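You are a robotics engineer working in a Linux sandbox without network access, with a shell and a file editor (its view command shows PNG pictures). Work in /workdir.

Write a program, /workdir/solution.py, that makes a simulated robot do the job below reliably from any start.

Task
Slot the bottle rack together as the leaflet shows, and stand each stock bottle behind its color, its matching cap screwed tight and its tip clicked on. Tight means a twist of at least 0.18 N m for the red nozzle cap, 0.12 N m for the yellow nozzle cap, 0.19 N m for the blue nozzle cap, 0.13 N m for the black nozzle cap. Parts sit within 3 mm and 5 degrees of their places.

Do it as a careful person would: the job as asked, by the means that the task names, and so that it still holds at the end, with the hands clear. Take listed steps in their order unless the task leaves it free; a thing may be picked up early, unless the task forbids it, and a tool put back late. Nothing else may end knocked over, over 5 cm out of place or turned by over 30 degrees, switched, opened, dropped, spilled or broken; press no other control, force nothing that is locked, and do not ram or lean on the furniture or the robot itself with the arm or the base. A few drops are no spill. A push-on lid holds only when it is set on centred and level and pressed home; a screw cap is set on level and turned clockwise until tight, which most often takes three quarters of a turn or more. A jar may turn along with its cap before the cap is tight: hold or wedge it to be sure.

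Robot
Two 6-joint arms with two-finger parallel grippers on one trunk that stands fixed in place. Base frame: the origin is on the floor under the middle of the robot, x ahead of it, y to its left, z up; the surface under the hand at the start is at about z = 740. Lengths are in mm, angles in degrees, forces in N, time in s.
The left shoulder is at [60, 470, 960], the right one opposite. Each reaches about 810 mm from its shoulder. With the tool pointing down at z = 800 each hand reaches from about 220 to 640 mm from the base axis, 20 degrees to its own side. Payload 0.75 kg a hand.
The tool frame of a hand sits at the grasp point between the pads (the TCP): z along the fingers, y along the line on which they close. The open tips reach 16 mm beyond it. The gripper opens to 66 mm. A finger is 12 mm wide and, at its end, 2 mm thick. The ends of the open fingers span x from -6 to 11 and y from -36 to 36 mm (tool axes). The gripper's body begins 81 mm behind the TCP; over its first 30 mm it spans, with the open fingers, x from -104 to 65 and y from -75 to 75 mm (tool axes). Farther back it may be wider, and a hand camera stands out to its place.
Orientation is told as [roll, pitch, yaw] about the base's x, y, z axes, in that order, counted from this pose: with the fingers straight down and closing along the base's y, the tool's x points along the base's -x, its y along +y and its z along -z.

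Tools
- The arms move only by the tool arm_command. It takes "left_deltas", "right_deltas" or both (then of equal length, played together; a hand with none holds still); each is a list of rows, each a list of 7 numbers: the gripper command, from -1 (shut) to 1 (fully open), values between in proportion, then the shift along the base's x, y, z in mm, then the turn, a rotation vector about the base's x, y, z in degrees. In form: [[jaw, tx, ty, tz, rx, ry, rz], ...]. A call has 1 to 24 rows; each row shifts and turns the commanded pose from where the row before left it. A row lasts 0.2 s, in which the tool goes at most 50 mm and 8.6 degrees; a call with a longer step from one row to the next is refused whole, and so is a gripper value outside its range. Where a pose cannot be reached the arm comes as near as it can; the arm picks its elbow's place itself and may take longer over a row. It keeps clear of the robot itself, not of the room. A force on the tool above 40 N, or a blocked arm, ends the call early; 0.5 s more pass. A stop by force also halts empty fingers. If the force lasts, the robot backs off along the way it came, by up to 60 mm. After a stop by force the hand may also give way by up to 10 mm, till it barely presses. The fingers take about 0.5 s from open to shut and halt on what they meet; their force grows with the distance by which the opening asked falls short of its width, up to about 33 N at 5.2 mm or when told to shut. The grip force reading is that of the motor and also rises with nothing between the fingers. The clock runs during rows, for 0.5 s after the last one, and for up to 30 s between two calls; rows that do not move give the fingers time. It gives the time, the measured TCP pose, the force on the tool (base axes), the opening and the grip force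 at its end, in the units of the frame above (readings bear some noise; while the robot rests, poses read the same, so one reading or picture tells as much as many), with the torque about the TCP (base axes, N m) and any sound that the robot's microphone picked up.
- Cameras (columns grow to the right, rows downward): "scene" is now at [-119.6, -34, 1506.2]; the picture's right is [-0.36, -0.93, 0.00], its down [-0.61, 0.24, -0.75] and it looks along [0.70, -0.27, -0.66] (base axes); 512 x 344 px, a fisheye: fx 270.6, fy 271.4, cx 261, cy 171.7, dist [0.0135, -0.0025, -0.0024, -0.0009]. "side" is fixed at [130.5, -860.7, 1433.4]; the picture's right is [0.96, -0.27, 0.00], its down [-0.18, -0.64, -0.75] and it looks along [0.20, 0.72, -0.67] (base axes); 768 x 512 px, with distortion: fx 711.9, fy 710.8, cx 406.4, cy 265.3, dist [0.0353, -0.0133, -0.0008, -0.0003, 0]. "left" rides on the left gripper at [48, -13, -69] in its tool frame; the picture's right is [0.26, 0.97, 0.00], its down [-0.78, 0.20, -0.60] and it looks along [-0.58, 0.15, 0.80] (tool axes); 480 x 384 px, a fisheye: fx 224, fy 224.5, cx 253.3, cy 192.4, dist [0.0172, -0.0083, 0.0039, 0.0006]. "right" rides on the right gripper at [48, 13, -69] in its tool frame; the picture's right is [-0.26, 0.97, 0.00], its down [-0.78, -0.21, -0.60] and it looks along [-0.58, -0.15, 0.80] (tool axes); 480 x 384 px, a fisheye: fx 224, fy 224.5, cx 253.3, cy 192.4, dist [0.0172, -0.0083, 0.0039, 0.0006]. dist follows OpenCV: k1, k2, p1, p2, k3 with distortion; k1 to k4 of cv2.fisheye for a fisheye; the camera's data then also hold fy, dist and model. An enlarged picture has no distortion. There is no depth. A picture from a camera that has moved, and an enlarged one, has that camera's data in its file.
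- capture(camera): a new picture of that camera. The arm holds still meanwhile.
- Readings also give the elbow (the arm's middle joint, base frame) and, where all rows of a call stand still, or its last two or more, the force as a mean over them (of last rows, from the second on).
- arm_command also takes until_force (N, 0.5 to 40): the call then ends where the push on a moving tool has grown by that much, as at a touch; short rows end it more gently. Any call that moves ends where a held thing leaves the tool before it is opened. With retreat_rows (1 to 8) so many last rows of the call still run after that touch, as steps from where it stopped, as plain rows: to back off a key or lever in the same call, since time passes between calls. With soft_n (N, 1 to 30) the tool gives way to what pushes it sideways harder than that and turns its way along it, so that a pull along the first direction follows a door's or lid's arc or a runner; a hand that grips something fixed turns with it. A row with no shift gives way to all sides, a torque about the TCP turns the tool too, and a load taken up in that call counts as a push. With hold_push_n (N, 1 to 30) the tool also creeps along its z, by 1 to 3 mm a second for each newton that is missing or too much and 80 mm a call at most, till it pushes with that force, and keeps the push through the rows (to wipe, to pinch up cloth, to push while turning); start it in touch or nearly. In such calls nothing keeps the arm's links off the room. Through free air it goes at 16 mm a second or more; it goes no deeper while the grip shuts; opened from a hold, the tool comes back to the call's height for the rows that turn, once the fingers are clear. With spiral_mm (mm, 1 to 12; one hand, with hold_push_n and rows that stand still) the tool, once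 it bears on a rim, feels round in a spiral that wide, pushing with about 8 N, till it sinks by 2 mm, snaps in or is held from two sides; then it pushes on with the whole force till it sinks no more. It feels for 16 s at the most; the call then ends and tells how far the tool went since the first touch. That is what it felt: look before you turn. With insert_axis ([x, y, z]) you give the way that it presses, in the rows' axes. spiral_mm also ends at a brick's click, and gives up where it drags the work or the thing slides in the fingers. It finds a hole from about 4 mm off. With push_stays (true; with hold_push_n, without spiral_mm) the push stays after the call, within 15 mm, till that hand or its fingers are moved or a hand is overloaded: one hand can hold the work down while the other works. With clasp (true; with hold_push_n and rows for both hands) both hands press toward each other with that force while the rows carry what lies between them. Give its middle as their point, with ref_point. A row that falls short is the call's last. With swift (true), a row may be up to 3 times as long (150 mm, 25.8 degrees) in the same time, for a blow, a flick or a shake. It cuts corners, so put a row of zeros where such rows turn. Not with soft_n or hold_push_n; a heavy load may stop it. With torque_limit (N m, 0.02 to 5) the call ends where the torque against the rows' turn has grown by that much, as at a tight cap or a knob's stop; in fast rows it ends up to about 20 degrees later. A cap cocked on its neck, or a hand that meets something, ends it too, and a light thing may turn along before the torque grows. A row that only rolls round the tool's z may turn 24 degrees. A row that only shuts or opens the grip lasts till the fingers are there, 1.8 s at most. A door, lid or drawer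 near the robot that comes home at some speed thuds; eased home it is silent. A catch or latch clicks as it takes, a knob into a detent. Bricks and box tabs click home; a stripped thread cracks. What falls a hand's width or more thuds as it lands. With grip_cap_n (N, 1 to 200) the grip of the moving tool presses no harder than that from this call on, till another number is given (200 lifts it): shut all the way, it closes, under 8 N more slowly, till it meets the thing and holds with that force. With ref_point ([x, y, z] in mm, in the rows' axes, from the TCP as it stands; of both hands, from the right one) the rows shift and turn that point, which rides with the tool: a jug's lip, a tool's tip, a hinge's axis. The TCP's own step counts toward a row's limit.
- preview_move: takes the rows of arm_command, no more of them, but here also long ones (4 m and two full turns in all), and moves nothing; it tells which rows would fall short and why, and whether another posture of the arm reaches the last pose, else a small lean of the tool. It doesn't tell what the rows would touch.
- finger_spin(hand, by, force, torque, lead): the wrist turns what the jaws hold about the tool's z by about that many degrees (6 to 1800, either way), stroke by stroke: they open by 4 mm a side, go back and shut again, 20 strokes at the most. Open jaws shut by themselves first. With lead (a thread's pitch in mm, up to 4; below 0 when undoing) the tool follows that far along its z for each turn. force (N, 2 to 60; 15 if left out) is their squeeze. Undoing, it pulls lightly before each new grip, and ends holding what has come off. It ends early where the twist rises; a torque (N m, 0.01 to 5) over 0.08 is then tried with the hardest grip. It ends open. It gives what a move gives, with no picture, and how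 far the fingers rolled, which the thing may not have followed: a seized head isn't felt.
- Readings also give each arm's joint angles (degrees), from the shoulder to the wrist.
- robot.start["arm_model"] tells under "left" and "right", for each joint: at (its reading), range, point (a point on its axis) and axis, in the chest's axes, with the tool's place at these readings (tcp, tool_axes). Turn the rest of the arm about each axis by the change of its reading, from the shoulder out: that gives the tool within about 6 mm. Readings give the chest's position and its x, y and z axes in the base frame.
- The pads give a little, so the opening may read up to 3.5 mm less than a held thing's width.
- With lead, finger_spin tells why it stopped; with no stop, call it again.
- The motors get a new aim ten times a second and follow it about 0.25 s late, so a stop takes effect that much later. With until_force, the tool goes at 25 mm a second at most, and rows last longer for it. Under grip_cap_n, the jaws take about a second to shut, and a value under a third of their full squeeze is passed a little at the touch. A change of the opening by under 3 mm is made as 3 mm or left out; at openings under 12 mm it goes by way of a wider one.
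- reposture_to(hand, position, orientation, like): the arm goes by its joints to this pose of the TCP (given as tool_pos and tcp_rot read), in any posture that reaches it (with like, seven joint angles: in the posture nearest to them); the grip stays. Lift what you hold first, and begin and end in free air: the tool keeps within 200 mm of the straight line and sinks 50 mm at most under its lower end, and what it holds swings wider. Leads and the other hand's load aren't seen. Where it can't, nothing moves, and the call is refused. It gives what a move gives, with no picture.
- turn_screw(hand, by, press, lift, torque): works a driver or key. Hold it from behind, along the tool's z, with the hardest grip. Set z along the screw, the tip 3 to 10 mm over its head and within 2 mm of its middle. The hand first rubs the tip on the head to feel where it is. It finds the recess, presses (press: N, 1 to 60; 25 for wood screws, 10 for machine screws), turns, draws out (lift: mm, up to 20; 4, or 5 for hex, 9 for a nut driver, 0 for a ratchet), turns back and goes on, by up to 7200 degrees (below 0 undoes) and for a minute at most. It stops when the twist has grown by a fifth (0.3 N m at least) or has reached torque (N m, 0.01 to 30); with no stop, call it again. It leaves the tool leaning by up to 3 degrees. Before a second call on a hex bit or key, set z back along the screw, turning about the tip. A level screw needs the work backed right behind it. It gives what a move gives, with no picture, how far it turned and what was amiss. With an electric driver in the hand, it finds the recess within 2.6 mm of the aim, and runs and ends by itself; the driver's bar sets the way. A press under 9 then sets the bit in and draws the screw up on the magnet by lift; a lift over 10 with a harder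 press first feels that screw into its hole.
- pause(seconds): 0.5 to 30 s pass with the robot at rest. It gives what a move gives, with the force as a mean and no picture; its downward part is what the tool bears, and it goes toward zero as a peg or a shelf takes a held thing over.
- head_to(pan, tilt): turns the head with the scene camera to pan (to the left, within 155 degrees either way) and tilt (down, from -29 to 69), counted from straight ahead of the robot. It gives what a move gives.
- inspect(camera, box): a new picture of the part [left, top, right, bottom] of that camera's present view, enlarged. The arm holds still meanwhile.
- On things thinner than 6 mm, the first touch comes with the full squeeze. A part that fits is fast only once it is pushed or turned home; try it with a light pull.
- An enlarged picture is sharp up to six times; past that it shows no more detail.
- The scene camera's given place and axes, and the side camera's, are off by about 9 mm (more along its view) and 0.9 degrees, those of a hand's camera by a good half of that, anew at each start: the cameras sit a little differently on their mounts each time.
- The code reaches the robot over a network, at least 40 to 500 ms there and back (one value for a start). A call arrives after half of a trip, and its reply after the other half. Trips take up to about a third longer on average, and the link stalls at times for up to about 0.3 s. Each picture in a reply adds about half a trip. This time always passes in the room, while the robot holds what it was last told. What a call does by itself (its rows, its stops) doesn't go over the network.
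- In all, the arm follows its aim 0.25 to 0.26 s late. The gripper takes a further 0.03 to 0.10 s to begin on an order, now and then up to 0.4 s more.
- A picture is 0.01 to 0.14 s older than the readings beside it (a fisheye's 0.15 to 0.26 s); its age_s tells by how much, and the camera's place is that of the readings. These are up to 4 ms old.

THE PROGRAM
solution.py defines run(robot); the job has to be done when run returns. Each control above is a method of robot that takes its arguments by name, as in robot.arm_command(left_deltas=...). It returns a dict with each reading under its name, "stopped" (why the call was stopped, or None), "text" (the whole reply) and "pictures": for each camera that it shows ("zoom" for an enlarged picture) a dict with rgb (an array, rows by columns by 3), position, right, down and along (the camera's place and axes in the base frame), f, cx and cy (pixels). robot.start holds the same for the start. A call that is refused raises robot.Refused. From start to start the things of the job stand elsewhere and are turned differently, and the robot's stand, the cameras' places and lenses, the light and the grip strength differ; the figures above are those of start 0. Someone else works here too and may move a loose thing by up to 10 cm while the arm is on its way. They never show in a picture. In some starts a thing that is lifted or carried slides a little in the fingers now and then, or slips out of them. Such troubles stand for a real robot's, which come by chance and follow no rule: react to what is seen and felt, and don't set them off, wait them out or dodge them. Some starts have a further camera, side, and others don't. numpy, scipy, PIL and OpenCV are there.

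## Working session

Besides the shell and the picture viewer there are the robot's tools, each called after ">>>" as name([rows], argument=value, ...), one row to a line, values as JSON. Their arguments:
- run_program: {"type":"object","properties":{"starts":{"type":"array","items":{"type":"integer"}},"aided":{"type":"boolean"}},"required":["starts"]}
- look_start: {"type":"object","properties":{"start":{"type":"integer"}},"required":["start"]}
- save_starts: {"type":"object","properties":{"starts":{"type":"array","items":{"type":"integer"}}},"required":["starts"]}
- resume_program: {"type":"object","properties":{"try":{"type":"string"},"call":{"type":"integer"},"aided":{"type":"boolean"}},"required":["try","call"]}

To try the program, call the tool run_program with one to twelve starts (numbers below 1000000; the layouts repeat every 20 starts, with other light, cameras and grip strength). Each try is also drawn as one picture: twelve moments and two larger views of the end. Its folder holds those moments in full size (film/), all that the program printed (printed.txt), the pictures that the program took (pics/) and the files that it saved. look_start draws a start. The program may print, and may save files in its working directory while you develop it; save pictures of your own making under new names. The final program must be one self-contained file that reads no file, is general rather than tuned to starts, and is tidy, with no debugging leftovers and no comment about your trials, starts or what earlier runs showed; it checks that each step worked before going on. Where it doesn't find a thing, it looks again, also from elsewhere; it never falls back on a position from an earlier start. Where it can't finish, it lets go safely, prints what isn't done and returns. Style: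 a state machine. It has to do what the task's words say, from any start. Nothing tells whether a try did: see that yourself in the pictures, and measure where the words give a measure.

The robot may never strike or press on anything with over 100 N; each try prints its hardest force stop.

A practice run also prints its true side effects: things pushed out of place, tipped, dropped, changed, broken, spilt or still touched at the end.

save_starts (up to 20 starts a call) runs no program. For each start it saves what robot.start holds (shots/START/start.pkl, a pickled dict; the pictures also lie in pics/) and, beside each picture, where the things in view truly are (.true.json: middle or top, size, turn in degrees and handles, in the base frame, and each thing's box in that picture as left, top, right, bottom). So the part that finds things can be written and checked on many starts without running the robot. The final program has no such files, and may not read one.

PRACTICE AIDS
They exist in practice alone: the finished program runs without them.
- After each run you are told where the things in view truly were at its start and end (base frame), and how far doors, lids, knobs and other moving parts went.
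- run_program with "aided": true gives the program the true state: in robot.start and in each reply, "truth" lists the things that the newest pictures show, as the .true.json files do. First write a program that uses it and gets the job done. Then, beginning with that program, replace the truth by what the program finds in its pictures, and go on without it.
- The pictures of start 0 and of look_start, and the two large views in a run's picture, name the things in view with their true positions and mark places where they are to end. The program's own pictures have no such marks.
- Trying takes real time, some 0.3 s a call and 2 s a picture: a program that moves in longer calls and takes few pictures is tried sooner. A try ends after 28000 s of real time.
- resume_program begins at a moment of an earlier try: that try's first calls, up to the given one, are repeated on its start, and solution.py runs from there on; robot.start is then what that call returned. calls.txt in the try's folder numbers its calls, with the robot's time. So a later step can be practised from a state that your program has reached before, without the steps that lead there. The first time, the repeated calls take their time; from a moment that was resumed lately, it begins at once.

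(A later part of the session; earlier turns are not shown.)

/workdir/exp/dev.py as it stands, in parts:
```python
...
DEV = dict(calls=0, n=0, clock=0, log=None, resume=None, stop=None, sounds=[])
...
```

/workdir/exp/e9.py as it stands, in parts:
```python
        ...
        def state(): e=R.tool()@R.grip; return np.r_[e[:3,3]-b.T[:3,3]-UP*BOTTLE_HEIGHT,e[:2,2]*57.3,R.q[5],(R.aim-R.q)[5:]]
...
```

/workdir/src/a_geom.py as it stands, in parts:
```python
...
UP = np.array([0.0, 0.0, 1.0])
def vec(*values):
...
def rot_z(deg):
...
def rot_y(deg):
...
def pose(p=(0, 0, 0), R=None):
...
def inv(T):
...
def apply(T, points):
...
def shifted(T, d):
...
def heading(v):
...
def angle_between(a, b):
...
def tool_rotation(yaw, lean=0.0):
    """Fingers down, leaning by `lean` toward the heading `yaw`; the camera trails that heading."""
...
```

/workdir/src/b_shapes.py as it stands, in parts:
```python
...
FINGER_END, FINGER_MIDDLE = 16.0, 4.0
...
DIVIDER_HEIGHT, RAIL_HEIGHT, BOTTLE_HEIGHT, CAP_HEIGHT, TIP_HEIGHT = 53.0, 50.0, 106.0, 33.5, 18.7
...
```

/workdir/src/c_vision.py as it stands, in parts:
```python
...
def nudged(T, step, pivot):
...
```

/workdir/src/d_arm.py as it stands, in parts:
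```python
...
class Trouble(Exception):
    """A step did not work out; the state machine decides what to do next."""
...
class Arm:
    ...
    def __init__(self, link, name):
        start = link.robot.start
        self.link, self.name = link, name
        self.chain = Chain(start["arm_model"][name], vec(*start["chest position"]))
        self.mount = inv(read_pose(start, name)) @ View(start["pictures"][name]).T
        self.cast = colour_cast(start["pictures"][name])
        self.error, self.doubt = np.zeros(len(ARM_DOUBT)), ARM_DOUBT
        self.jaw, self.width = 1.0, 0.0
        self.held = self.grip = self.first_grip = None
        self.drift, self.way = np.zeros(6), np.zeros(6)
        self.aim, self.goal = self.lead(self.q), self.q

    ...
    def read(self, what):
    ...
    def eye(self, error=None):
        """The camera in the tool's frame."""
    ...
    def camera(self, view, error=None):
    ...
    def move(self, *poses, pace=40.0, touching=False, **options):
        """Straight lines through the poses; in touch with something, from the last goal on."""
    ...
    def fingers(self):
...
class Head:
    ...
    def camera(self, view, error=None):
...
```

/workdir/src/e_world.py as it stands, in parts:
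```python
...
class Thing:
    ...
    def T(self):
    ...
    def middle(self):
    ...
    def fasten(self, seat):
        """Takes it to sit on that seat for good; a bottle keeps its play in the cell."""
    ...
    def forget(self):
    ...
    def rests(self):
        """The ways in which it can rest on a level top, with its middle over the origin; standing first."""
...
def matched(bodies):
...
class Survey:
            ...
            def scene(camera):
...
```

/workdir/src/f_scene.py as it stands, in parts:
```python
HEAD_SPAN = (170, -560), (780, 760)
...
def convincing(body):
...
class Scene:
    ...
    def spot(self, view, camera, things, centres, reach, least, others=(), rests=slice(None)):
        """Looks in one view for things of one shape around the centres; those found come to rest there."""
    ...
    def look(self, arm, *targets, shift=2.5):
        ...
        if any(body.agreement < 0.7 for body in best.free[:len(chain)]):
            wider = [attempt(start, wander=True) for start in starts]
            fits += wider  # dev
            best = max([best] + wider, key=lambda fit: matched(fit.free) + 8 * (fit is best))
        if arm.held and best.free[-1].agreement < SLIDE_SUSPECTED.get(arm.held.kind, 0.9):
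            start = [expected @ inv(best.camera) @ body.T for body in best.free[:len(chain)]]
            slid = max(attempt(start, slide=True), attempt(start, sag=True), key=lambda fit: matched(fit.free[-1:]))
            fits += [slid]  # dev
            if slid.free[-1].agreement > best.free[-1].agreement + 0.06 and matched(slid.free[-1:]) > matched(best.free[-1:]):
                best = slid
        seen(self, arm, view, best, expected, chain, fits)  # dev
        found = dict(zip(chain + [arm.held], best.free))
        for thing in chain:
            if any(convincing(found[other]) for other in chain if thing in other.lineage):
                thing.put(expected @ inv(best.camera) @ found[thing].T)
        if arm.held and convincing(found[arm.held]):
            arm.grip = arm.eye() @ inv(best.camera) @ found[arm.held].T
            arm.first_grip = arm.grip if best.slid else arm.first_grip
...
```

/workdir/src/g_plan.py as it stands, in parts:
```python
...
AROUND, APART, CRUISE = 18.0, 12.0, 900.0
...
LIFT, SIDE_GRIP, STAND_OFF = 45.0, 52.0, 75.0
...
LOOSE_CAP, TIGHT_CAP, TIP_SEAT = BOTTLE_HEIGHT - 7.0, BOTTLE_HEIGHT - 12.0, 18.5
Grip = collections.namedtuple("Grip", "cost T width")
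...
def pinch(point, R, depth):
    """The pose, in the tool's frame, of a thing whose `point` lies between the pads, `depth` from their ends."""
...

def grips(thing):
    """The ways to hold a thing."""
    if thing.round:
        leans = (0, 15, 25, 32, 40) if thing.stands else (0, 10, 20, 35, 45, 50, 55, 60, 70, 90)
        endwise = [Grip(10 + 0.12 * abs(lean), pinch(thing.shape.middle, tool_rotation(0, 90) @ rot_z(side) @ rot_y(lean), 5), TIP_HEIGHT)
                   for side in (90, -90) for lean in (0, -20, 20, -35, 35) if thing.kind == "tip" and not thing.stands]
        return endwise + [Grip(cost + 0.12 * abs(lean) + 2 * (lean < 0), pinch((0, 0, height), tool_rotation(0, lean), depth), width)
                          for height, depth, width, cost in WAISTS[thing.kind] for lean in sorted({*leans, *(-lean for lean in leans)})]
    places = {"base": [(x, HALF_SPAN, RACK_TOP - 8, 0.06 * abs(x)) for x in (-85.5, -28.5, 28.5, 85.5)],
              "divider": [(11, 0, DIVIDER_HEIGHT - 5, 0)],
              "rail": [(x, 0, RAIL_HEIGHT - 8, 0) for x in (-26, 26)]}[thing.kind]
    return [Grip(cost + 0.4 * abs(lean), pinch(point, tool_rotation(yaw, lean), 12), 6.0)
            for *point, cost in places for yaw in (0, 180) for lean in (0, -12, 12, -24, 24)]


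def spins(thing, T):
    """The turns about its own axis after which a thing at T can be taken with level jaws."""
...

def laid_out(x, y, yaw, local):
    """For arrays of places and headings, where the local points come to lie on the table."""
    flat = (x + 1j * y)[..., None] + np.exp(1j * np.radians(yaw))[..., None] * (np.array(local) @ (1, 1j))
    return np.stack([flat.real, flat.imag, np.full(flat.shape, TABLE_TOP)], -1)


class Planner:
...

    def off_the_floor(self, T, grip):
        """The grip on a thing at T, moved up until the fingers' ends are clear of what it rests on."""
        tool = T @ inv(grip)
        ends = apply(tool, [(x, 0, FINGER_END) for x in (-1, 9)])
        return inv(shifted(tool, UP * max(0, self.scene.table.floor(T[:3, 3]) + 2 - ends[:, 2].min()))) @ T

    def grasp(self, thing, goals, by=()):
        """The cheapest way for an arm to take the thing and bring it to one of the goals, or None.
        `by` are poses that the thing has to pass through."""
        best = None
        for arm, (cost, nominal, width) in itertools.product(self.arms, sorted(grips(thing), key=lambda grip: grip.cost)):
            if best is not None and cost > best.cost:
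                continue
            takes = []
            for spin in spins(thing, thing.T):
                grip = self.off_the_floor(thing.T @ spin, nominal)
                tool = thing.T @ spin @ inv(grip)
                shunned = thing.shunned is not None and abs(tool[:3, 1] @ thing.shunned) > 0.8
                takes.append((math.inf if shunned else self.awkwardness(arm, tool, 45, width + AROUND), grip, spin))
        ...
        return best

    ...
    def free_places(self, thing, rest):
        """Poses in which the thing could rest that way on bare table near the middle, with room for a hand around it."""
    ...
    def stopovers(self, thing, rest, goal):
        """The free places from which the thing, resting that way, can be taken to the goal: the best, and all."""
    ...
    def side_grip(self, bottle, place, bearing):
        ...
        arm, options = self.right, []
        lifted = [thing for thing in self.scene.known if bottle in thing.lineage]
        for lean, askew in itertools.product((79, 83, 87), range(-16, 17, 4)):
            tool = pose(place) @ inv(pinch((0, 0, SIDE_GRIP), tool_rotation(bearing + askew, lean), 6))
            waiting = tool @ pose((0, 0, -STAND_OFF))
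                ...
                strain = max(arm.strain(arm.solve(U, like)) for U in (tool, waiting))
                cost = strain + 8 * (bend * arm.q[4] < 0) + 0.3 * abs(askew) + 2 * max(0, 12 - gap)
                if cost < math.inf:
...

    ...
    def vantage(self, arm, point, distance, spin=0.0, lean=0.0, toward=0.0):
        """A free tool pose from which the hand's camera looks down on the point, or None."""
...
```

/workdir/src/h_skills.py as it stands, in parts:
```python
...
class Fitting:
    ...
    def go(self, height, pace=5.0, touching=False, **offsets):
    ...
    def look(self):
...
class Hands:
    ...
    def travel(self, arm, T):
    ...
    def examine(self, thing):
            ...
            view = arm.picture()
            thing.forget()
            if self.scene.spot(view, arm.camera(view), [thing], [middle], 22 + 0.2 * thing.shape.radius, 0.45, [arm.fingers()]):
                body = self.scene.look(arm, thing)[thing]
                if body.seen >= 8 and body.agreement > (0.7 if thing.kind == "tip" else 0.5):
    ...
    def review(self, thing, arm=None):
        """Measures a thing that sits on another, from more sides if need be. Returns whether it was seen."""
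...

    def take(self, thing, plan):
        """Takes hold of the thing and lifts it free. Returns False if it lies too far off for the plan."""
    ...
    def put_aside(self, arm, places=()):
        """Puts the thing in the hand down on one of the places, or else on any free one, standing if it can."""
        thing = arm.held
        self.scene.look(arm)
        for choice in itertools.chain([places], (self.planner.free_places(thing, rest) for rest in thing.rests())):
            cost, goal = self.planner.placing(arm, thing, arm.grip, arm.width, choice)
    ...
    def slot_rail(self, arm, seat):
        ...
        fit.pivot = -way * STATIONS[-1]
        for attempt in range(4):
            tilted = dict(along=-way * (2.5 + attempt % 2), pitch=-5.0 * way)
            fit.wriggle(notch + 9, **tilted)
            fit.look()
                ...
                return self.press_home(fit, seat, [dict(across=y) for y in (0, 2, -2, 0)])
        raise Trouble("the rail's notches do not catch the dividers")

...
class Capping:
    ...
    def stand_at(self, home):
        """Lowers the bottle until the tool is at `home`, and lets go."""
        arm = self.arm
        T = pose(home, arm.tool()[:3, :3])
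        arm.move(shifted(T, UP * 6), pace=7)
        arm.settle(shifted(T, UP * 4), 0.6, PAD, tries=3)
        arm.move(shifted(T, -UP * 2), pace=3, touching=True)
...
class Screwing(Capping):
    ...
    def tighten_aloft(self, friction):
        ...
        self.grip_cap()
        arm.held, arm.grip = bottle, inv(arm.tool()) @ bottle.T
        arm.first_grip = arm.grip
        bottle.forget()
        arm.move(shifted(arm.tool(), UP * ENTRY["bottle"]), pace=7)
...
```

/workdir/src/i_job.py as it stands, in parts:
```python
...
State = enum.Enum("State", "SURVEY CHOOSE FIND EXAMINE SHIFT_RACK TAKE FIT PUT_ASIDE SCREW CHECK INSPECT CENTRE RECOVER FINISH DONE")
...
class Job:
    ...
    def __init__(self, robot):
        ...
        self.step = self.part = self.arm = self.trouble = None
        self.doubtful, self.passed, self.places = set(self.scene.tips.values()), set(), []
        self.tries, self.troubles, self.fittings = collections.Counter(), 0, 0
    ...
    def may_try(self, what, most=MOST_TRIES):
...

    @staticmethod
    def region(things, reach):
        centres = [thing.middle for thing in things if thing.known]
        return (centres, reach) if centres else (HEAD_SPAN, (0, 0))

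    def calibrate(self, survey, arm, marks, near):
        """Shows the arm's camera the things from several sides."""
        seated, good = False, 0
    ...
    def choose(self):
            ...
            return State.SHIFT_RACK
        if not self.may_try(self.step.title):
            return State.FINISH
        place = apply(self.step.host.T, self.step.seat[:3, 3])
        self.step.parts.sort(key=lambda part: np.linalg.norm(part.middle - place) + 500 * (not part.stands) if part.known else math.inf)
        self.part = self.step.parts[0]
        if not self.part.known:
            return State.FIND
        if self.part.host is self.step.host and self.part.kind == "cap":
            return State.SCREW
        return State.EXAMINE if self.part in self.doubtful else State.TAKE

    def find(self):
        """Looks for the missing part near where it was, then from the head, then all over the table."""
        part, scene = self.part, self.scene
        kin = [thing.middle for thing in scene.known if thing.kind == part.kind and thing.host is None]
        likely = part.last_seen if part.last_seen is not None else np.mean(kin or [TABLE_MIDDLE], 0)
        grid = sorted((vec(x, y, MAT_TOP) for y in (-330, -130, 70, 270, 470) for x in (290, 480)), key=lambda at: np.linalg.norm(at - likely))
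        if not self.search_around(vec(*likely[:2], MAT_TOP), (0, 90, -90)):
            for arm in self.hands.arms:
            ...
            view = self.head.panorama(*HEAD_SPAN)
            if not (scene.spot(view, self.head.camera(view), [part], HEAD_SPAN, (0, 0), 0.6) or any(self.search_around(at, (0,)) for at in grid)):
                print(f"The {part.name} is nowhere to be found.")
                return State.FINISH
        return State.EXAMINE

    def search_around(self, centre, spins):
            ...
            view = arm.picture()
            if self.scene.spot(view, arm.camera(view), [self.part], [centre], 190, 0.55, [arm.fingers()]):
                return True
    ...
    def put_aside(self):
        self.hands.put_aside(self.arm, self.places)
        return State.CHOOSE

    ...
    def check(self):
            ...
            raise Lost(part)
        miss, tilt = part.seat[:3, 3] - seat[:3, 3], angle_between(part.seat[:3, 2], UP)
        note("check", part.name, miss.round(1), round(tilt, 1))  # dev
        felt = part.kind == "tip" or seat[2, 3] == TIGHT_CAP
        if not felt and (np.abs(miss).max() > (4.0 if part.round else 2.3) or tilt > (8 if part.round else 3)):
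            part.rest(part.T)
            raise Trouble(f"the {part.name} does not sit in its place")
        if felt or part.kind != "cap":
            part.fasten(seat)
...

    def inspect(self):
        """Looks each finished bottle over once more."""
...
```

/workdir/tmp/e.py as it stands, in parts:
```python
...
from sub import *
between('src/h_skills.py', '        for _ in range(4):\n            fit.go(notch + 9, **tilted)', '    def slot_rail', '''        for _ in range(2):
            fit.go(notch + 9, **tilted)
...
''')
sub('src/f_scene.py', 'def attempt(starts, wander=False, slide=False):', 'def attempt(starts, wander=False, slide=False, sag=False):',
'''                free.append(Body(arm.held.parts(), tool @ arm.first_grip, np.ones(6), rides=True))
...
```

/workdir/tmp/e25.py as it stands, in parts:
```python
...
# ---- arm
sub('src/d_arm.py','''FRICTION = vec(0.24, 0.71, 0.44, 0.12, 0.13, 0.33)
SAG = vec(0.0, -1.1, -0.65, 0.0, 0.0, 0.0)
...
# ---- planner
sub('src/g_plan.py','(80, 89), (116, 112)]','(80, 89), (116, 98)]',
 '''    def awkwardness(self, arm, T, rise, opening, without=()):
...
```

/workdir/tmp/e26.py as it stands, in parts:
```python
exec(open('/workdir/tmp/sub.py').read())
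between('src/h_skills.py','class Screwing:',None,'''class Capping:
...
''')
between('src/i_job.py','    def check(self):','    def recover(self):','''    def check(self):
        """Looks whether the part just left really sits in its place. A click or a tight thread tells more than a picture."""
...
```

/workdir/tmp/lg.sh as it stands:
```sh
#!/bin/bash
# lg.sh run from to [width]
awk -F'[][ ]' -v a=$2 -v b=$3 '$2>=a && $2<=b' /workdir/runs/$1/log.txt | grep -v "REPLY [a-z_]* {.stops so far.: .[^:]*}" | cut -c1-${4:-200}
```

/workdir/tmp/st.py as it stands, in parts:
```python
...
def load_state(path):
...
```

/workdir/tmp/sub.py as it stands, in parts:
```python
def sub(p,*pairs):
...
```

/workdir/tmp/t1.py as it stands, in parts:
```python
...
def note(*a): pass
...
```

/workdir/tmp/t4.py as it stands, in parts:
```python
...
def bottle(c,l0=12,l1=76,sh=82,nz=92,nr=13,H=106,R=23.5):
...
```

```bash
cd /workdir && cat > tmp/ed.py <<'E'
exec(open('/workdir/tmp/sub.py').read())
sub('src/f_scene.py',
'''            if slid.free[-1].agreement > best.free[-1].agreement + 0.06 and matched(slid.free[-1:]) > matched(best.free[-1:]):
                best = slid''',
'''            gain, agreement = matched(slid.free[-1:]) - matched(best.free[-1:]), slid.free[-1].agreement
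            if agreement > best.free[-1].agreement + 0.06 and gain > (0 if agreement > 0.8 else 5):
                best = slid''')
sub('src/g_plan.py',
'''def grips(thing):
    """The ways to hold a thing."""
    if thing.round:
        leans = (0, 15, 25, 32, 40) if thing.stands else (0, 10, 20, 35, 45, 50, 55, 60, 70, 90)
        endwise = [Grip(10 + 0.12 * abs(lean), pinch(thing.shape.middle, tool_rotation(0, 90) @ rot_z(side) @ rot_y(lean), 5), TIP_HEIGHT)
                   for side in (90, -90) for lean in (0, -20, 20, -35, 35) if thing.kind == "tip" and not thing.stands]
''',
'''def grips(thing, stays_lying):
    """The ways to hold a thing; there are more if it is only to be laid elsewhere."""
    if thing.round:
        leans = (0, 15, 25, 32, 40) if thing.stands else (55, 70, 90, 110, 125) if stays_lying else (0, 10, 20, 35, 45, 50, 55, 60, 70, 90)
        endwise = [Grip(10 + 0.12 * abs(lean), pinch(thing.shape.middle, tool_rotation(0, 90) @ rot_z(side) @ rot_y(lean), 5), TIP_HEIGHT)
                   for side in (90, -90) for lean in (0, -20, 20, -35, 35) if thing.kind == "tip" and stays_lying]
''',
'''def laid_out(''',
'''def askew(thing):
    """Small turns that the closing jaws can make good on a thing that lies."""
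    return [nudged(np.eye(4), np.r_[0, 0, 0, way * step], thing.shape.middle) for step in np.diag((25, 12, 15)) for way in (1, -1)]


def laid_out(''',
'''        best = None
        for arm, (cost, nominal, width) in itertools.product(self.arms, sorted(grips(thing), key=lambda grip: grip.cost)):
            if best is not None and cost > best.cost:
                continue
            takes = []
            for spin in spins(thing, thing.T):
                grip = self.off_the_floor(thing.T @ spin, nominal)
''',
'''        best, stays_lying = None, not thing.stands and goals[0][2, 2] < 0.5
        turns = [(0, np.eye(4))] + [(15, T) for T in askew(thing) if stays_lying]
        ways = [(grip.cost + cost, grip.T, grip.width, T) for grip in grips(thing, stays_lying) for cost, T in turns]
        for (cost, nominal, width, slant), arm in itertools.product(sorted(ways, key=lambda way: way[0]), self.arms):
            if best is not None and cost > best.cost:
                break
            takes = []
            for spin in spins(thing, thing.T) @ slant:
                grip = self.off_the_floor(thing.T @ spin, nominal, width + AROUND)
''',
'''    def off_the_floor(self, T, grip):''','''    def off_the_floor(self, T, grip, opening):''',
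'''        ends = apply(tool, [(x, 0, FINGER_END) for x in (-1, 9)])''','''        ends = apply(tool, [(x, side * opening / 2, FINGER_END) for x in (-1, 9) for side in (1, -1)])''',
'''        for lean, askew in itertools.product((79, 83, 87), range(-16, 17, 4)):
            tool = pose(place) @ inv(pinch((0, 0, SIDE_GRIP), tool_rotation(bearing + askew, lean), 6))''',
'''        for lean, aside in itertools.product((79, 83, 87), range(-16, 17, 4)):
            tool = pose(place) @ inv(pinch((0, 0, SIDE_GRIP), tool_rotation(bearing + aside, lean), 6))''',
'0.3 * abs(askew)','0.3 * abs(aside)')
E
python3 tmp/ed.py; cat tmp/env.py; cat > tmp/t193.py <<'E'
exec(open('/workdir/tmp/st.py').read())
import time
for run,call,sh in (('029_start193',923,0),('029_start183',None,1)):
    if call is None:
        call=int([l for l in open('/workdir/runs/%s/log.txt'%run) if 'STATE TAKE click the red' in l][0].split()[0][1:])
    job=load_state('/workdir/runs/%s/state_%04d.pkl'%(run,call))
    t=job.scene.tips['red']; print(t.T.round(2))
    if sh: t.shunned=np.cross(UP,t.T[:3,2])
    for r in t.rests():
        t0=time.time(); best,all_=job.planner.stopovers(t,r,job.step.host.T@job.step.seat); t1=time.time()
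        for places in (best,all_):
            plan=places and job.planner.grasp(t,places)
            print(len(places), plan and (plan.arm.name,round(plan.cost,1),plan.width,(t.T@plan.spin@inv(plan.grip))[:3,:3].round(2).tolist()), round(t1-t0,1), round(time.time()-t1,1))
E
./build.py dev >/dev/null; export OMP_NUM_THREADS=1 OPENBLAS_NUM_THREADS=1; python3 tmp/t193.py
```

```text
import sys,pickle,glob,time,os; sys.path.insert(0,'/workdir/tmp')
for f in sorted(glob.glob('/workdir/src/[a-y]_*.py')): exec(compile(open(f).read(),f,'exec'))
exec(open('/workdir/tmp/draw.py').read())
from sheet import sheet
from truth import truth
np.set_printoptions(precision=2,suppress=True,linewidth=200)
[[  0.    -0.99   0.17 453.73]
 [  0.     0.17   0.99  -9.72]
 [ -1.    -0.     0.   746.58]
 [  0.     0.     0.     1.  ]]
10 None 3.4 0.1
10 None 3.4 0.1
6 ('right', np.float64(18.6), 12.5, [[-0.16, -0.99, 0.06], [-0.93, 0.17, 0.34], [-0.34, -0.0, -0.94]]) 3.1 0.1
10 ('right', np.float64(17.5), 12.5, [[-0.16, -0.99, 0.06], [-0.93, 0.17, 0.34], [-0.34, -0.0, -0.94]]) 3.1 0.2
[[   0.     -0.98   -0.21  244.96]
 [   0.     -0.21    0.98 -413.2 ]
 [  -1.     -0.     -0.    754.33]
 [   0.      0.      0.      1.  ]]
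10 None 4.4 0.0
10 None 4.4 0.0
8 ('right', np.float64(15.6), 18.7, [[-0.92, -0.21, -0.33], [-0.2, 0.98, -0.07], [0.34, -0.0, -0.94]]) 2.9 0.0
10 ('right', np.float64(15.6), 18.7, [[-0.92, -0.21, -0.33], [-0.2, 0.98, -0.07], [0.34, -0.0, -0.94]]) 2.9 0.1
```

```bash
cd /workdir && cat > tmp/t183.py <<'E'
exec(open('/workdir/tmp/st.py').read())
run='029_start183'
calls=sorted({int(l.split()[0][1:]) for l in open('/workdir/runs/%s/log.txt'%run) if 'STATE TAKE click the red' in l})
for call in calls[:6]:
    job=load_state('/workdir/runs/%s/state_%04d.pkl'%(run,call))
    t=job.scene.tips['red']; print(call,t.middle.round(),round(heading(t.T[:3,2])))
    t.shunned=np.cross(UP,t.T[:3,2])
    r=t.rests()[1]
    best,all_=job.planner.stopovers(t,r,job.step.host.T@job.step.seat)
    plan=job.planner.grasp(t,best)
    print('  ',plan and (plan.arm.name,round(plan.cost,1),plan.width,(t.T@plan.spin@inv(plan.grip))[:3,1:3].T.round(2).tolist()))
E
export OMP_NUM_THREADS=1 OPENBLAS_NUM_THREADS=1; python3 tmp/t183.py; n=$(grep -m1 "STATE TAKE click the red" runs/029_start183/log.txt | sed 's/\[\([0-9]*\) .*/\1/'); tmp/lg.sh 029_start183 $n $((n+32)) 150 | grep -v "REPLY\|BIAS"
```

```text
807 [ 243. -404.  754.] 102
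   ('right', np.float64(15.6), 18.7, [[-0.21, 0.98, -0.0], [-0.33, -0.07, -0.94]])
819 [ 242. -404.  755.] 102
   ('right', np.float64(15.6), 18.7, [[-0.21, 0.98, 0.0], [-0.33, -0.07, -0.94]])
827 [ 243. -406.  754.] 99
   ('right', np.float64(15.7), 18.7, [[-0.16, 0.99, 0.0], [-0.34, -0.06, -0.94]])
836 [ 243. -406.  754.] 100
   ('right', np.float64(15.7), 18.7, [[-0.17, 0.99, 0.0], [-0.34, -0.06, -0.94]])
844 [ 244. -408.  754.] 98
   ('right', np.float64(15.7), 18.7, [[-0.14, 0.99, 0.0], [-0.34, -0.05, -0.94]])
855 [ 244. -408.  755.] 98
   ('right', np.float64(15.7), 18.7, [[-0.14, 0.99, 0.0], [-0.34, -0.05, -0.94]])
[807 1178]   look red tip 1.00/25 [ 0.5  0.1  0.3  0.  -0.   0. ] [15]
[807 1178] STATE TAKE click the red tip on 
[807 1178] plan red tip 8 right 15.6 18.7 [ 17.  18. 138.   1.  45.   1.] [38. 56. 61. 20. 68. 72.] 90
[809 1188]   look red tip 0.96/24 [-0.5 -0.4  0.2 -0.   0.  -0.1] [13]
[811 1190]   look red tip 1.00/30 [-0.2  0.   0.6  0.  -0.   0. ] [18]
[816 1200]   shut red tip 23.2 33.1
[816 1200] STATE RECOVER click the red tip on the fingers did not close on the red tip
[819 1204] STATE CHOOSE  
[819 1204] STATE TAKE click the red tip on 
[819 1204] STATE RECOVER click the red tip on the red tip can't be taken as it lies
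[822 1215] STATE CHOOSE  
[822 1215] STATE FIND click the red tip on 
[824 1217] spot red tip [(0.84, [245.0, -415.0, 754.0], 0)]
[824 1217] STATE EXAMINE click the red tip on 
[826 1219] spot red tip [(0.87, [245.0, -415.0, 754.0], 0)]
[827 1219]   look red tip 1.00/25 [ 0.   0.1  0.3  0.  -0.   0. ] [15]
[827 1219] STATE TAKE click the red tip on 
[827 1219] plan red tip 8 right 15.7 18.7 [ 16.  18. 138.   2.  45.   2.] [38. 56. 61. 20. 68. 72.] 90
[829 1229]   look red tip 0.92/24 [-0.2 -0.3  0.2 -0.  -0.   0.1] [12]
[831 1231]   look red tip 0.94/31 [ 0.2  0.   0.4  0.  -0.   0.1] [17]
[833 1238]   shut red tip 23.4 33.0
[833 1238] STATE RECOVER click the red tip on the fingers did not close on the red tip
[836 1242] STATE CHOOSE  
[836 1242] STATE TAKE click the red tip on 
[836 1242] STATE RECOVER click the red tip on the red tip can't be taken as it lies
[839 1253] STATE CHOOSE  
[839 1253] STATE FIND click the red tip on 
```

```bash
cd /workdir && sed -i 's/t.shunned=np.cross(UP,t.T\[:3,2\])/t.shunned=t.T[:3,2]/; s/calls\[:6\]/calls[:2]/' tmp/t183.py && export OMP_NUM_THREADS=1 OPENBLAS_NUM_THREADS=1; python3 tmp/t183.py;  python3 - <<'E'
import cv2,numpy as np
ims=[cv2.imread('/workdir/runs/029_start183/o%04d.jpg'%n)[130:530,300:700] for n in (807,809,811)]
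cv2.imwrite('/workdir/tmp/s.png',cv2.resize(np.hstack(ims),None,fx=1.2,fy=1.2))
E
```

```text
807 [ 243. -404.  754.] 102
   ('right', np.float64(26.1), 12.5, [[-0.94, -0.21, 0.26], [-0.16, -0.39, -0.91]])
819 [ 242. -404.  755.] 102
   ('right', np.float64(26.5), 12.5, [[-0.94, -0.21, 0.26], [-0.16, -0.39, -0.91]])
```

View /workdir/tmp/s.png

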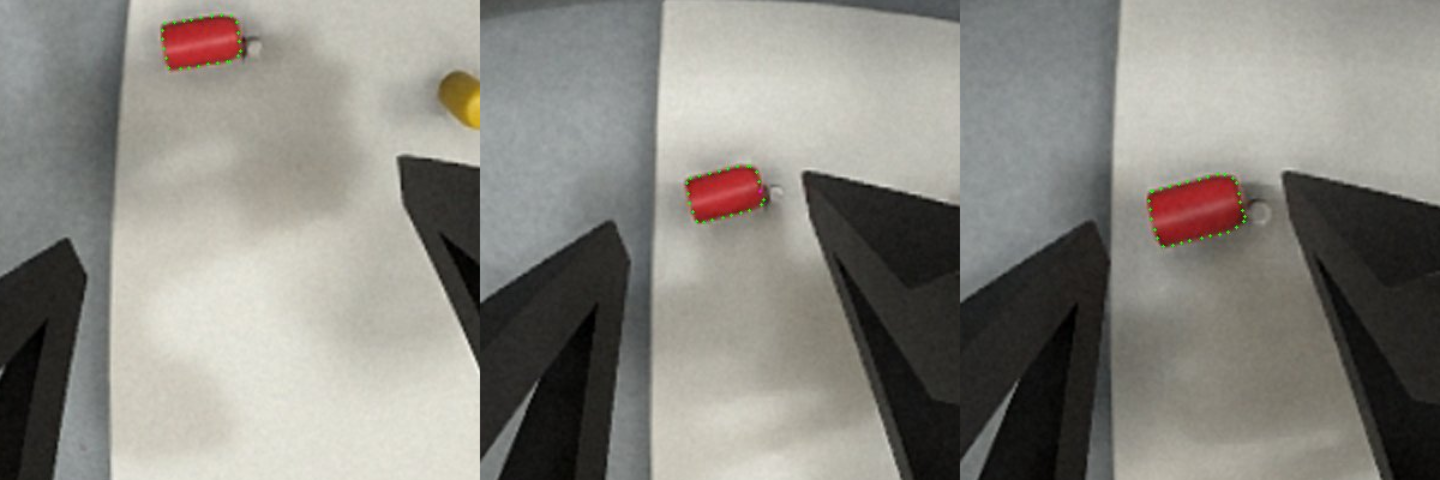

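```bash
cd /workdir && cat > tmp/ed.py <<'E'
exec(open('/workdir/tmp/sub.py').read())
sub('src/h_skills.py',
'''    def take(self, thing, plan):''',
'''    def look_aslant(self, plate, arm):
        """Measures a plate by its face, which tells its height better than a look from above."""
        for side in (1, -1):
            toward = heading(side * plate.T[:3, 1]) - heading(plate.middle - arm.chain.shoulder)
            T = self.planner.vantage(arm, plate.middle, 90, 0, 35, toward)
            if T is not None:
                self.travel(arm, T)
                if convincing(self.scene.look(arm, plate)[plate]):
                    return

    def take(self, thing, plan):''',
'''        thing.forget()
        arm.held = thing
''','''        arm.held, arm.source = thing, thing.T
        thing.forget()
''',
'''        """Puts the thing in the hand down on one of the places, or else on any free one, standing if it can."""
        thing = arm.held
        self.scene.look(arm)
        for choice in itertools.chain([places], (self.planner.free_places(thing, rest) for rest in thing.rests())):''',
'''        """Puts the thing in the hand down on one of the places, or else on any free one, or else where it came from."""
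        thing = arm.held
        self.scene.look(arm)
        for choice in itertools.chain([places], (self.planner.free_places(thing, rest) for rest in thing.rests()), [[arm.source]]):''',
'''        for attempt in range(4):
            tilted = dict(along=-way * (2.5 + attempt % 2), pitch=-5.0 * way)
''','''        for further in (0, 1, 8, -18, 27, -36):
            arm.grip, arm.first_grip = (grip @ pose((further, 0, 0)) for grip in (arm.grip, arm.first_grip))
            tilted = dict(along=-2.5 * way, pitch=-5.0 * way)
''',
'''        raise Trouble("the rail's notches do not catch the dividers")''',
'''        arm.grip, arm.first_grip = (grip @ pose((18, 0, 0)) for grip in (arm.grip, arm.first_grip))
        raise Trouble("the rail's notches do not catch the dividers")''',
'''        """Lowers the bottle until the tool is at `home`, and lets go."""
        arm = self.arm
        T = pose(home, arm.tool()[:3, :3])
        arm.move(shifted(T, UP * 6), pace=7)
''','''        """Lowers the bottle, feeling for its cell, until the tool is at `home`, and lets go."""
        arm = self.arm
        T = pose(home, arm.tool()[:3, :3])
        for nudge in [np.zeros(3)] + [4 * rot_z(bearing)[:, 0] for bearing in (0, 180, 90, 270)]:
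            before = math.inf
            while 9 < (height := arm.tool()[2, 3] - home[2]) < before - 4:
                if before == math.inf and nudge.any():
                    arm.move(shifted(T, nudge + UP * (height + 3)), pace=4, touching=True)
                before = height
                arm.move(shifted(T, nudge + UP * max(height - 11, 5)), pace=5, touching=True)
''',
'''        arm.held, arm.grip = bottle, inv(arm.tool()) @ bottle.T
        arm.first_grip = arm.grip
''','''        arm.held, arm.source = bottle, bottle.T
        arm.grip = arm.first_grip = inv(arm.tool()) @ bottle.T
''')
sub('src/d_arm.py','self.held = self.grip = self.first_grip = None','self.held = self.source = self.grip = self.first_grip = None')
sub('src/i_job.py',
'set(self.scene.tips.values()), set(), []','{self.scene.rail, *self.scene.tips.values()}, set(), []',
'''        if not self.may_try(self.step.title):
            return State.FINISH
        place = apply''','''        place = apply''',
'''        if not self.part.known:
            return State.FIND
        if self.part.host is''','''        if not self.part.known:
            return State.FIND
        if not self.may_try(self.step.title):
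            return State.FINISH
        if self.part.host is''',
'''        part, scene = self.part, self.scene
        kin =''','''        part, scene = self.part, self.scene
        if not self.may_try((part, "find"), 12):
            print(f"The {part.name} is nowhere to be found.")
            return State.FINISH
        kin =''',
'''            if not (scene.spot(view, self.head.camera(view), [part], HEAD_SPAN, (0, 0), 0.6) or any(self.search_around(at, (0,)) for at in grid)):
                print(f"The {part.name} is nowhere to be found.")
                return State.FINISH
''','''            if not (scene.spot(view, self.head.camera(view), [part], HEAD_SPAN, (0, 0), 0.42) or any(self.search_around(at, (0,)) for at in grid)):
                part.decoys.clear()
                self.tries[part, "find"] += 4
                return State.FIND
''',
'[centre], 190, 0.55, [arm.fingers()])','[centre], 190, 0.45, [arm.fingers()])',
'''        self.hands.put_aside(self.arm, self.places)
''','''        self.doubtful |= {self.arm.held} & {self.scene.rail}
        self.hands.put_aside(self.arm, self.places)
''',
'''        miss, tilt = part.seat[:3, 3] - seat[:3, 3], angle_between(part.seat[:3, 2], UP)
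        note("check", part.name, miss.round(1), round(tilt, 1))  # dev
        felt = part.kind == "tip" or seat[2, 3] == TIGHT_CAP
        if not felt and (np.abs(miss).max() > (4.0 if part.round else 2.3) or tilt > (8 if part.round else 3)):
''','''        felt = part.kind == "tip" or seat[2, 3] == TIGHT_CAP
        if not part.round and not self.sits(part, seat):
            self.hands.look_aslant(part, self.arm)
        if not (self.sits(part, seat) or felt):
''',
'''    def inspect(self):''','''    @staticmethod
    def sits(part, seat):
        miss, tilt = part.seat[:3, 3] - seat[:3, 3], angle_between(part.seat[:3, 2], UP)
        note("check", part.name, miss.round(1), round(tilt, 1))  # dev
        return np.abs(miss).max() < (4.0 if part.round else 2.3) and tilt < (8 if part.round else 3)

    def inspect(self):''')
E
python3 tmp/ed.py; ./build.py dev "state.name=='CHOOSE'" runs/029_start194/state_0098.pkl
```

```text
2735 lines
```

>>> resume_program(try="029_start194", call=98, aided=true)

```text
start 194: the program ran to its end; ended at 212 s after 3 calls; force stops 0; side effects: none; picture: runs/030_start194/film.png
truly, at the start (base frame, mm): bottle rack base middle [371.0, 277.0, 771.0], turned 3.0 degrees; labeled front rail middle [412.0, 617.0, 773.0], turned -7.0 degrees; slotted divider middle [329.0, 557.0, 774.0], turned -97.0 degrees; slotted divider middle [322.0, 503.0, 774.0], turned -97.0 degrees; slotted divider middle [315.0, 448.0, 774.0], turned -97.0 degrees; slotted divider middle [474.0, 513.0, 774.0], turned -97.0 degrees; slotted divider middle [467.0, 459.0, 774.0], turned -97.0 degrees; red stock bottle middle [507.0, -96.0, 801.0], turned -85.0 degrees; yellow stock bottle middle [422.0, -103.0, 801.0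], turned -85.0 degrees; blue stock bottle middle [508.0, -190.0, 801.0], turned 143.0 degrees; black stock bottle middle [431.0, -203.0, 801.0], turned -85.0 degrees; red nozzle cap middle [329.0, -132.0, 765.0], turned -85.0 degrees; red nozzle tip middle [260.0, -258.0, 757.0], turned -85.0 degrees; yellow nozzle cap middle [340.0, -251.0, 765.0], turned -85.0 degrees; yellow nozzle tip middle [255.0, -198.0, 757.0], turned -85.0 degrees; blue nozzle cap middle [324.0, -72.0, 765.0], turned -85.0 degrees
truly, at the end (base frame, mm): bottle rack base middle [364.0, 119.0, 771.0], turned 173.0 degrees; labeled front rail middle [412.0, 617.0, 773.0], turned -7.0 degrees; slotted divider middle [329.0, 557.0, 774.0], turned -97.0 degrees; slotted divider middle [322.0, 503.0, 774.0], turned -97.0 degrees; slotted divider middle [315.0, 448.0, 774.0], turned -97.0 degrees; slotted divider middle [474.0, 513.0, 774.0], turned -97.0 degrees; slotted divider middle [477.0, 105.0, 775.0], turned 173.0 degrees; red stock bottle middle [507.0, -96.0, 801.0], turned -85.0 degrees; yellow stock bottle middle [422.0, -103.0, 801.0], turned -85.0 degrees; blue stock bottle middle [508.0, -190.0, 801.0], turned 143.0 degrees; black stock bottle middle [431.0, -203.0, 801.0], turned -85.0 degrees; red nozzle cap middle [329.0, -132.0, 765.0], turned -85.0 degrees; red nozzle tip middle [260.0, -258.0, 757.0], turned -85.0 degrees; yellow nozzle cap middle [340.0, -251.0, 765.0], turned -85.0 degrees; yellow nozzle tip middle [255.0, -198.0, 757.0], turned -85.0 degrees; blue nozzle cap middle [324.0, -72.0, 765.0], turned -85.0 degrees
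```

```bash
cd /workdir && cat runs/030_start194/log.txt | cut -c1-200; python3 tmp/sheet.py tmp/s.png 2 0.7 runs/030_start194/o*.jpg; ./build.py dev "state.name=='CHOOSE'" runs/029_start199/state_0312.pkl
```

```text
[98 0] STATE CHECK slot in divider 1 
[99 0]   look base 0.96/465 [-0.1  0.1 -0.5  0.  -0.1  0.1] | divider 0.93/80 [-0.4  0.4  4.1  0.1 -0.8 -0.1] [303]
[99 0] check divider [0.2 0.1 4.5] 0.8
[101 211]   look base 0.89/161 [ 0.1 -0.2 -0.2  0.1 -0.1 -0.1] | divider 0.94/121 [ 0.4 -0.6 -4.5 -0.4  0.1  0.1] [145]
[101 211] check divider [-0.1  0.2 -0.1] 0.7
[101 211] STATE CHOOSE  
[101 211] END
2735 lines
```

View /workdir/tmp/s.png

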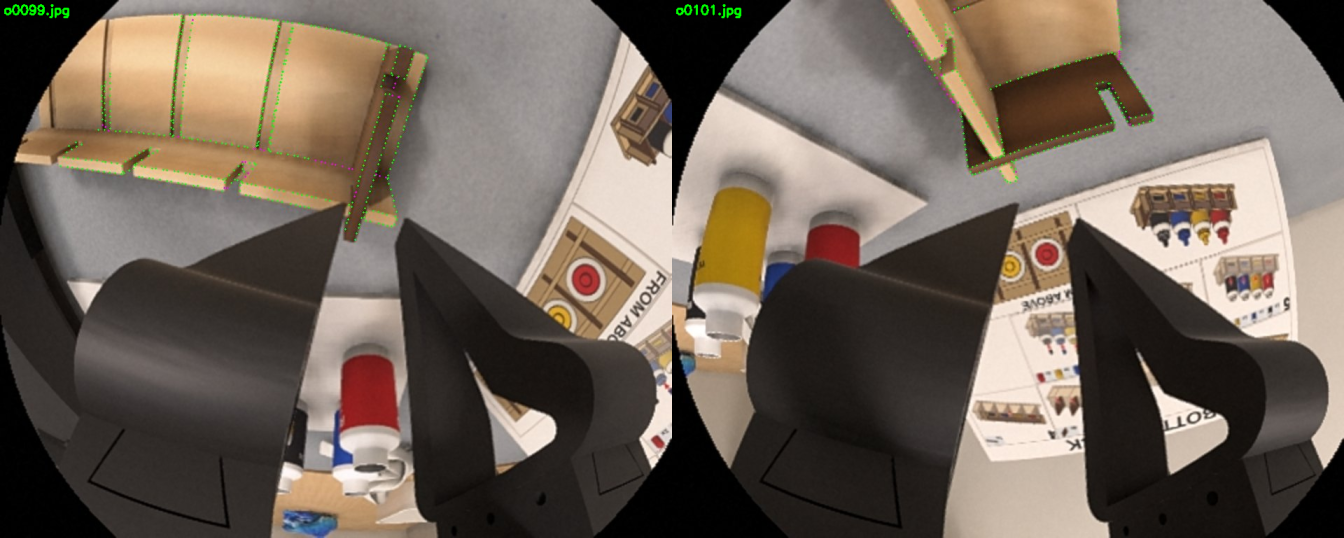

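>>> resume_program(try="029_start199", call=312, aided=true)

```text
start 199: the program ran to its end; ended at 541 s after 1 calls; force stops 0; side effects: none; picture: runs/031_start199/film.png
truly, at the start (base frame, mm): bottle rack base middle [478.0, 159.0, 771.0], turned -73.0 degrees; labeled front rail middle [428.0, 566.0, 773.0], turned 5.0 degrees; slotted divider middle [360.0, 489.0, 774.0], turned -85.0 degrees; slotted divider middle [365.0, 434.0, 774.0], turned -85.0 degrees; slotted divider middle [370.0, 380.0, 774.0], turned -85.0 degrees; slotted divider middle [511.0, 478.0, 774.0], turned -85.0 degrees; slotted divider middle [516.0, 424.0, 774.0], turned -85.0 degrees; red stock bottle middle [543.0, -165.0, 801.0], turned -91.0 degrees; yellow stock bottle middle [458.0, -164.0, 801.0], turned -91.0 degrees; blue stock bottle middle [541.0, -265.0, 801.0], turned -91.0 degrees; black stock bottle middle [456.0, -264.0, 801.0], turned -91.0 degrees; red nozzle cap middle [368.0, -165.0, 765.0], turned 59.0 degrees; red nozzle tip middle [281.0, -301.0, 757.0], turned -91.0 degrees; yellow nozzle cap middle [361.0, -302.0, 765.0], turned -91.0 degrees; yellow nozzle tip middle [291.0, -235.0, 754.0], turned 87.0 degrees; blue nozzle cap middle [374.0, -105.0, 765.0], turned 33.0 degrees
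truly, at the end (base frame, mm): bottle rack base middle [371.0, 122.0, 771.0], turned 172.0 degrees; labeled front rail middle [374.0, 150.0, 777.0], turned 172.0 degrees; slotted divider middle [314.0, 129.0, 775.0], turned 172.0 degrees; slotted divider middle [371.0, 122.0, 775.0], turned 172.0 degrees; slotted divider middle [484.0, 106.0, 775.0], turned 172.0 degrees; slotted divider middle [258.0, 137.0, 775.0], turned 172.0 degrees; slotted divider middle [427.0, 114.0, 775.0], turned 172.0 degrees; red stock bottle middle [543.0, -165.0, 801.0], turned -91.0 degrees; yellow stock bottle middle [458.0, -164.0, 801.0], turned -91.0 degrees; blue stock bottle middle [541.0, -265.0, 801.0], turned -91.0 degrees; black stock bottle middle [456.0, -264.0, 801.0], turned -91.0 degrees; red nozzle cap middle [368.0, -165.0, 765.0], turned 59.0 degrees; red nozzle tip middle [281.0, -301.0, 757.0], turned -91.0 degrees; yellow nozzle cap middle [361.0, -302.0, 765.0], turned -91.0 degrees; yellow nozzle tip middle [291.0, -235.0, 754.0], turned 87.0 degrees; blue nozzle cap middle [374.0, -105.0, 765.0], turned 33.0 degrees
```

```bash
cd /workdir && cat > exp/e1.py <<'E'
def experiment(job, state):
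    part, seat = job.part, job.step.seat
    job.hands.review(part, job.arm); job.sits(part, seat)
    for dz in (0, 4, -3):
        part.seat = shifted(part.seat, UP * dz)
        job.hands.look_aslant(part, job.arm); job.sits(part, seat)
    part.fasten(seat)
    base = job.scene.base
    note('before', base.T[:3, 3], heading(base.T[:3, 0]))
    base.own = shifted(base.own, vec(40, 70, 0)); base.forget()
    DEV['stop'] = lambda job, state: state.name == 'TAKE'
    try: job.run(State.CHOOSE)
    finally: note('after', base.T[:3, 3], heading(base.T[:3, 0]))
E
./build.py dev "" runs/029_start199/state_0312.pkl exp/e1.py
```

```text
2747 lines
```

>>> resume_program(try="029_start199", call=312)

```text
start 199: the program ran to its end; ended at 562 s after 11 calls; force stops 0; side effects: none; picture: runs/032_start199/film.png
truly, at the start (base frame, mm): bottle rack base middle [478.0, 159.0, 771.0], turned -73.0 degrees; labeled front rail middle [428.0, 566.0, 773.0], turned 5.0 degrees; slotted divider middle [360.0, 489.0, 774.0], turned -85.0 degrees; slotted divider middle [365.0, 434.0, 774.0], turned -85.0 degrees; slotted divider middle [370.0, 380.0, 774.0], turned -85.0 degrees; slotted divider middle [511.0, 478.0, 774.0], turned -85.0 degrees; slotted divider middle [516.0, 424.0, 774.0], turned -85.0 degrees; red stock bottle middle [543.0, -165.0, 801.0], turned -91.0 degrees; yellow stock bottle middle [458.0, -164.0, 801.0], turned -91.0 degrees; blue stock bottle middle [541.0, -265.0, 801.0], turned -91.0 degrees; black stock bottle middle [456.0, -264.0, 801.0], turned -91.0 degrees; red nozzle cap middle [368.0, -165.0, 765.0], turned 59.0 degrees; red nozzle tip middle [281.0, -301.0, 757.0], turned -91.0 degrees; yellow nozzle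 cap middle [361.0, -302.0, 765.0], turned -91.0 degrees; yellow nozzle tip middle [291.0, -235.0, 754.0], turned 87.0 degrees; blue nozzle cap middle [374.0, -105.0, 765.0], turned 33.0 degrees
truly, at the end (base frame, mm): bottle rack base middle [371.0, 122.0, 771.0], turned 172.0 degrees; labeled front rail middle [374.0, 150.0, 777.0], turned 172.0 degrees; slotted divider middle [314.0, 129.0, 775.0], turned 172.0 degrees; slotted divider middle [371.0, 122.0, 775.0], turned 172.0 degrees; slotted divider middle [484.0, 106.0, 775.0], turned 172.0 degrees; slotted divider middle [258.0, 137.0, 775.0], turned 172.0 degrees; slotted divider middle [427.0, 114.0, 775.0], turned 172.0 degrees; red stock bottle middle [543.0, -165.0, 801.0], turned -91.0 degrees; yellow stock bottle middle [458.0, -164.0, 801.0], turned -91.0 degrees; blue stock bottle middle [541.0, -265.0, 801.0], turned -91.0 degrees; black stock bottle middle [456.0, -264.0, 801.0], turned -91.0 degrees; red nozzle cap middle [368.0, -165.0, 765.0], turned 59.0 degrees; red nozzle tip middle [281.0, -301.0, 757.0], turned -91.0 degrees; yellow nozzle cap middle [361.0, -302.0, 765.0], turned -91.0 degrees; yellow nozzle tip middle [291.0, -235.0, 754.0], turned 87.0 degrees; blue nozzle cap middle [374.0, -105.0, 765.0], turned 33.0 degrees
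^^^^^^^^^
  File "solution.py", line 2746, in experiment
    try: job.run(State.CHOOSE)
         ~~~~~~~^^^^^^^^^^^^^^
  File "solution.py", line 2353, in run
    checkpoint(self, state)  # dev
    ~~~~~~~~~~^^^^^^^^^^^^^
  File "solution.py", line 2714, in checkpoint
    if state.name != 'RECOVER': pickle.dump((state.name, plain(job)), open('state_%04d.pkl' % DEV['calls'], 'wb'))
                                ~~~~~~~~~~~^^^^^^^^^^^^^^^^^^^^^^^^^^^^^^^^^^^^^^^^^^^^^^^^^^^^^^^^^^^^^^^^^^^^^^^
_pickle.PicklingError: Can't pickle <class '<run_path>.Thing'>: import of module '<run_path>' failed
```

```bash
cd /workdir && cat runs/032_start199/log.txt | cut -c1-200
```

```text
[313 0]   look base 0.88/393 [-0.1  0.1 -0.2 -0.  -0.1  0.2] | rail 0.99/178 [ 0.3 -1.5  2.1 -1.7  0.   0.2] [294]
[313 0] check rail [-0.7  1.5  2.3] 1.7
[315 546]   look base 0.80/428 [-0.2 -1.3 -0.6 -0.2  0.  -0.3] | rail 0.75/277 [-0.8  0.9 -1.7  0.9  0.1 -0. ] [269]
[315 546] check rail [ 0.4 -0.6  1.2] 0.6
[317 548]   look base 0.83/428 [ 0.1 -0.  -0.2 -0.4 -0.   0.1] | rail 0.73/273 [-0.2  0.7 -3.5 -0.4  0.4 -0.2] [274]
[317 548] check rail [ 0.7 -1.1  2.2] 0.9
[319 551]   look base 0.76/404 [ 0.1 -0.3 -0.4 -0.2 -0.   0. ] | rail 0.77/272 [ 0.2 -0.3  2.1 -0.2 -0.3  0.1] [246]
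[319 551] check rail [ 0.6 -1.1  1.8] 0.8
[319 551] before [368.69 117.39 739.57] 171.66578814864158
[319 551] STATE CHOOSE  
[319 551] STATE FIND slot in the rail 
[321 554] spot base [(0.19, [400.0, 104.0, 740.0], 1)]
[323 562] spot base [(0.46, [368.0, 119.0, 740.0], 1)]
[323 562] STATE EXAMINE slot in the rail 
[323 562] after [368.34 118.94 740.  ] -8.1302496358052
[323 562] Traceback (most recent call last):
  File "solution.py", line 2730, in develop
    try: experiment(job, state) if 'experiment' in globals() else job.run(state)
         ~~~~~~~~~~^^^^^^^^^^^^
  File "solution.py", line 2746, in experiment
    try: job.run(State.CHOOSE)
         ~~~~~~~^^^^^^^^^^^^^^
  File "solution.py", line 2353, in run
    checkpoint(self, state)  # dev
    ~~~~~~~~~~^^^^^^^^^^^^^
  File "solution.py", line 2714, in checkpoint
    if state.name != 'RECOVER': pickle.dump((state.name, plain(job)), open('state_%04d.pkl' % DEV['calls'], 'wb'))
                                ~~~~~~~~~~~^^^^^^^^^^^^^^^^^^^^^^^^^^^^^^^^^^^^^^^^^^^^^^^^^^^^^^^^^^^^^^^^^^^^^^^
_pickle.PicklingError: Can't pickle <class '<run_path>.Thing'>: import of module '<run_path>' failed

[323 562] END
```

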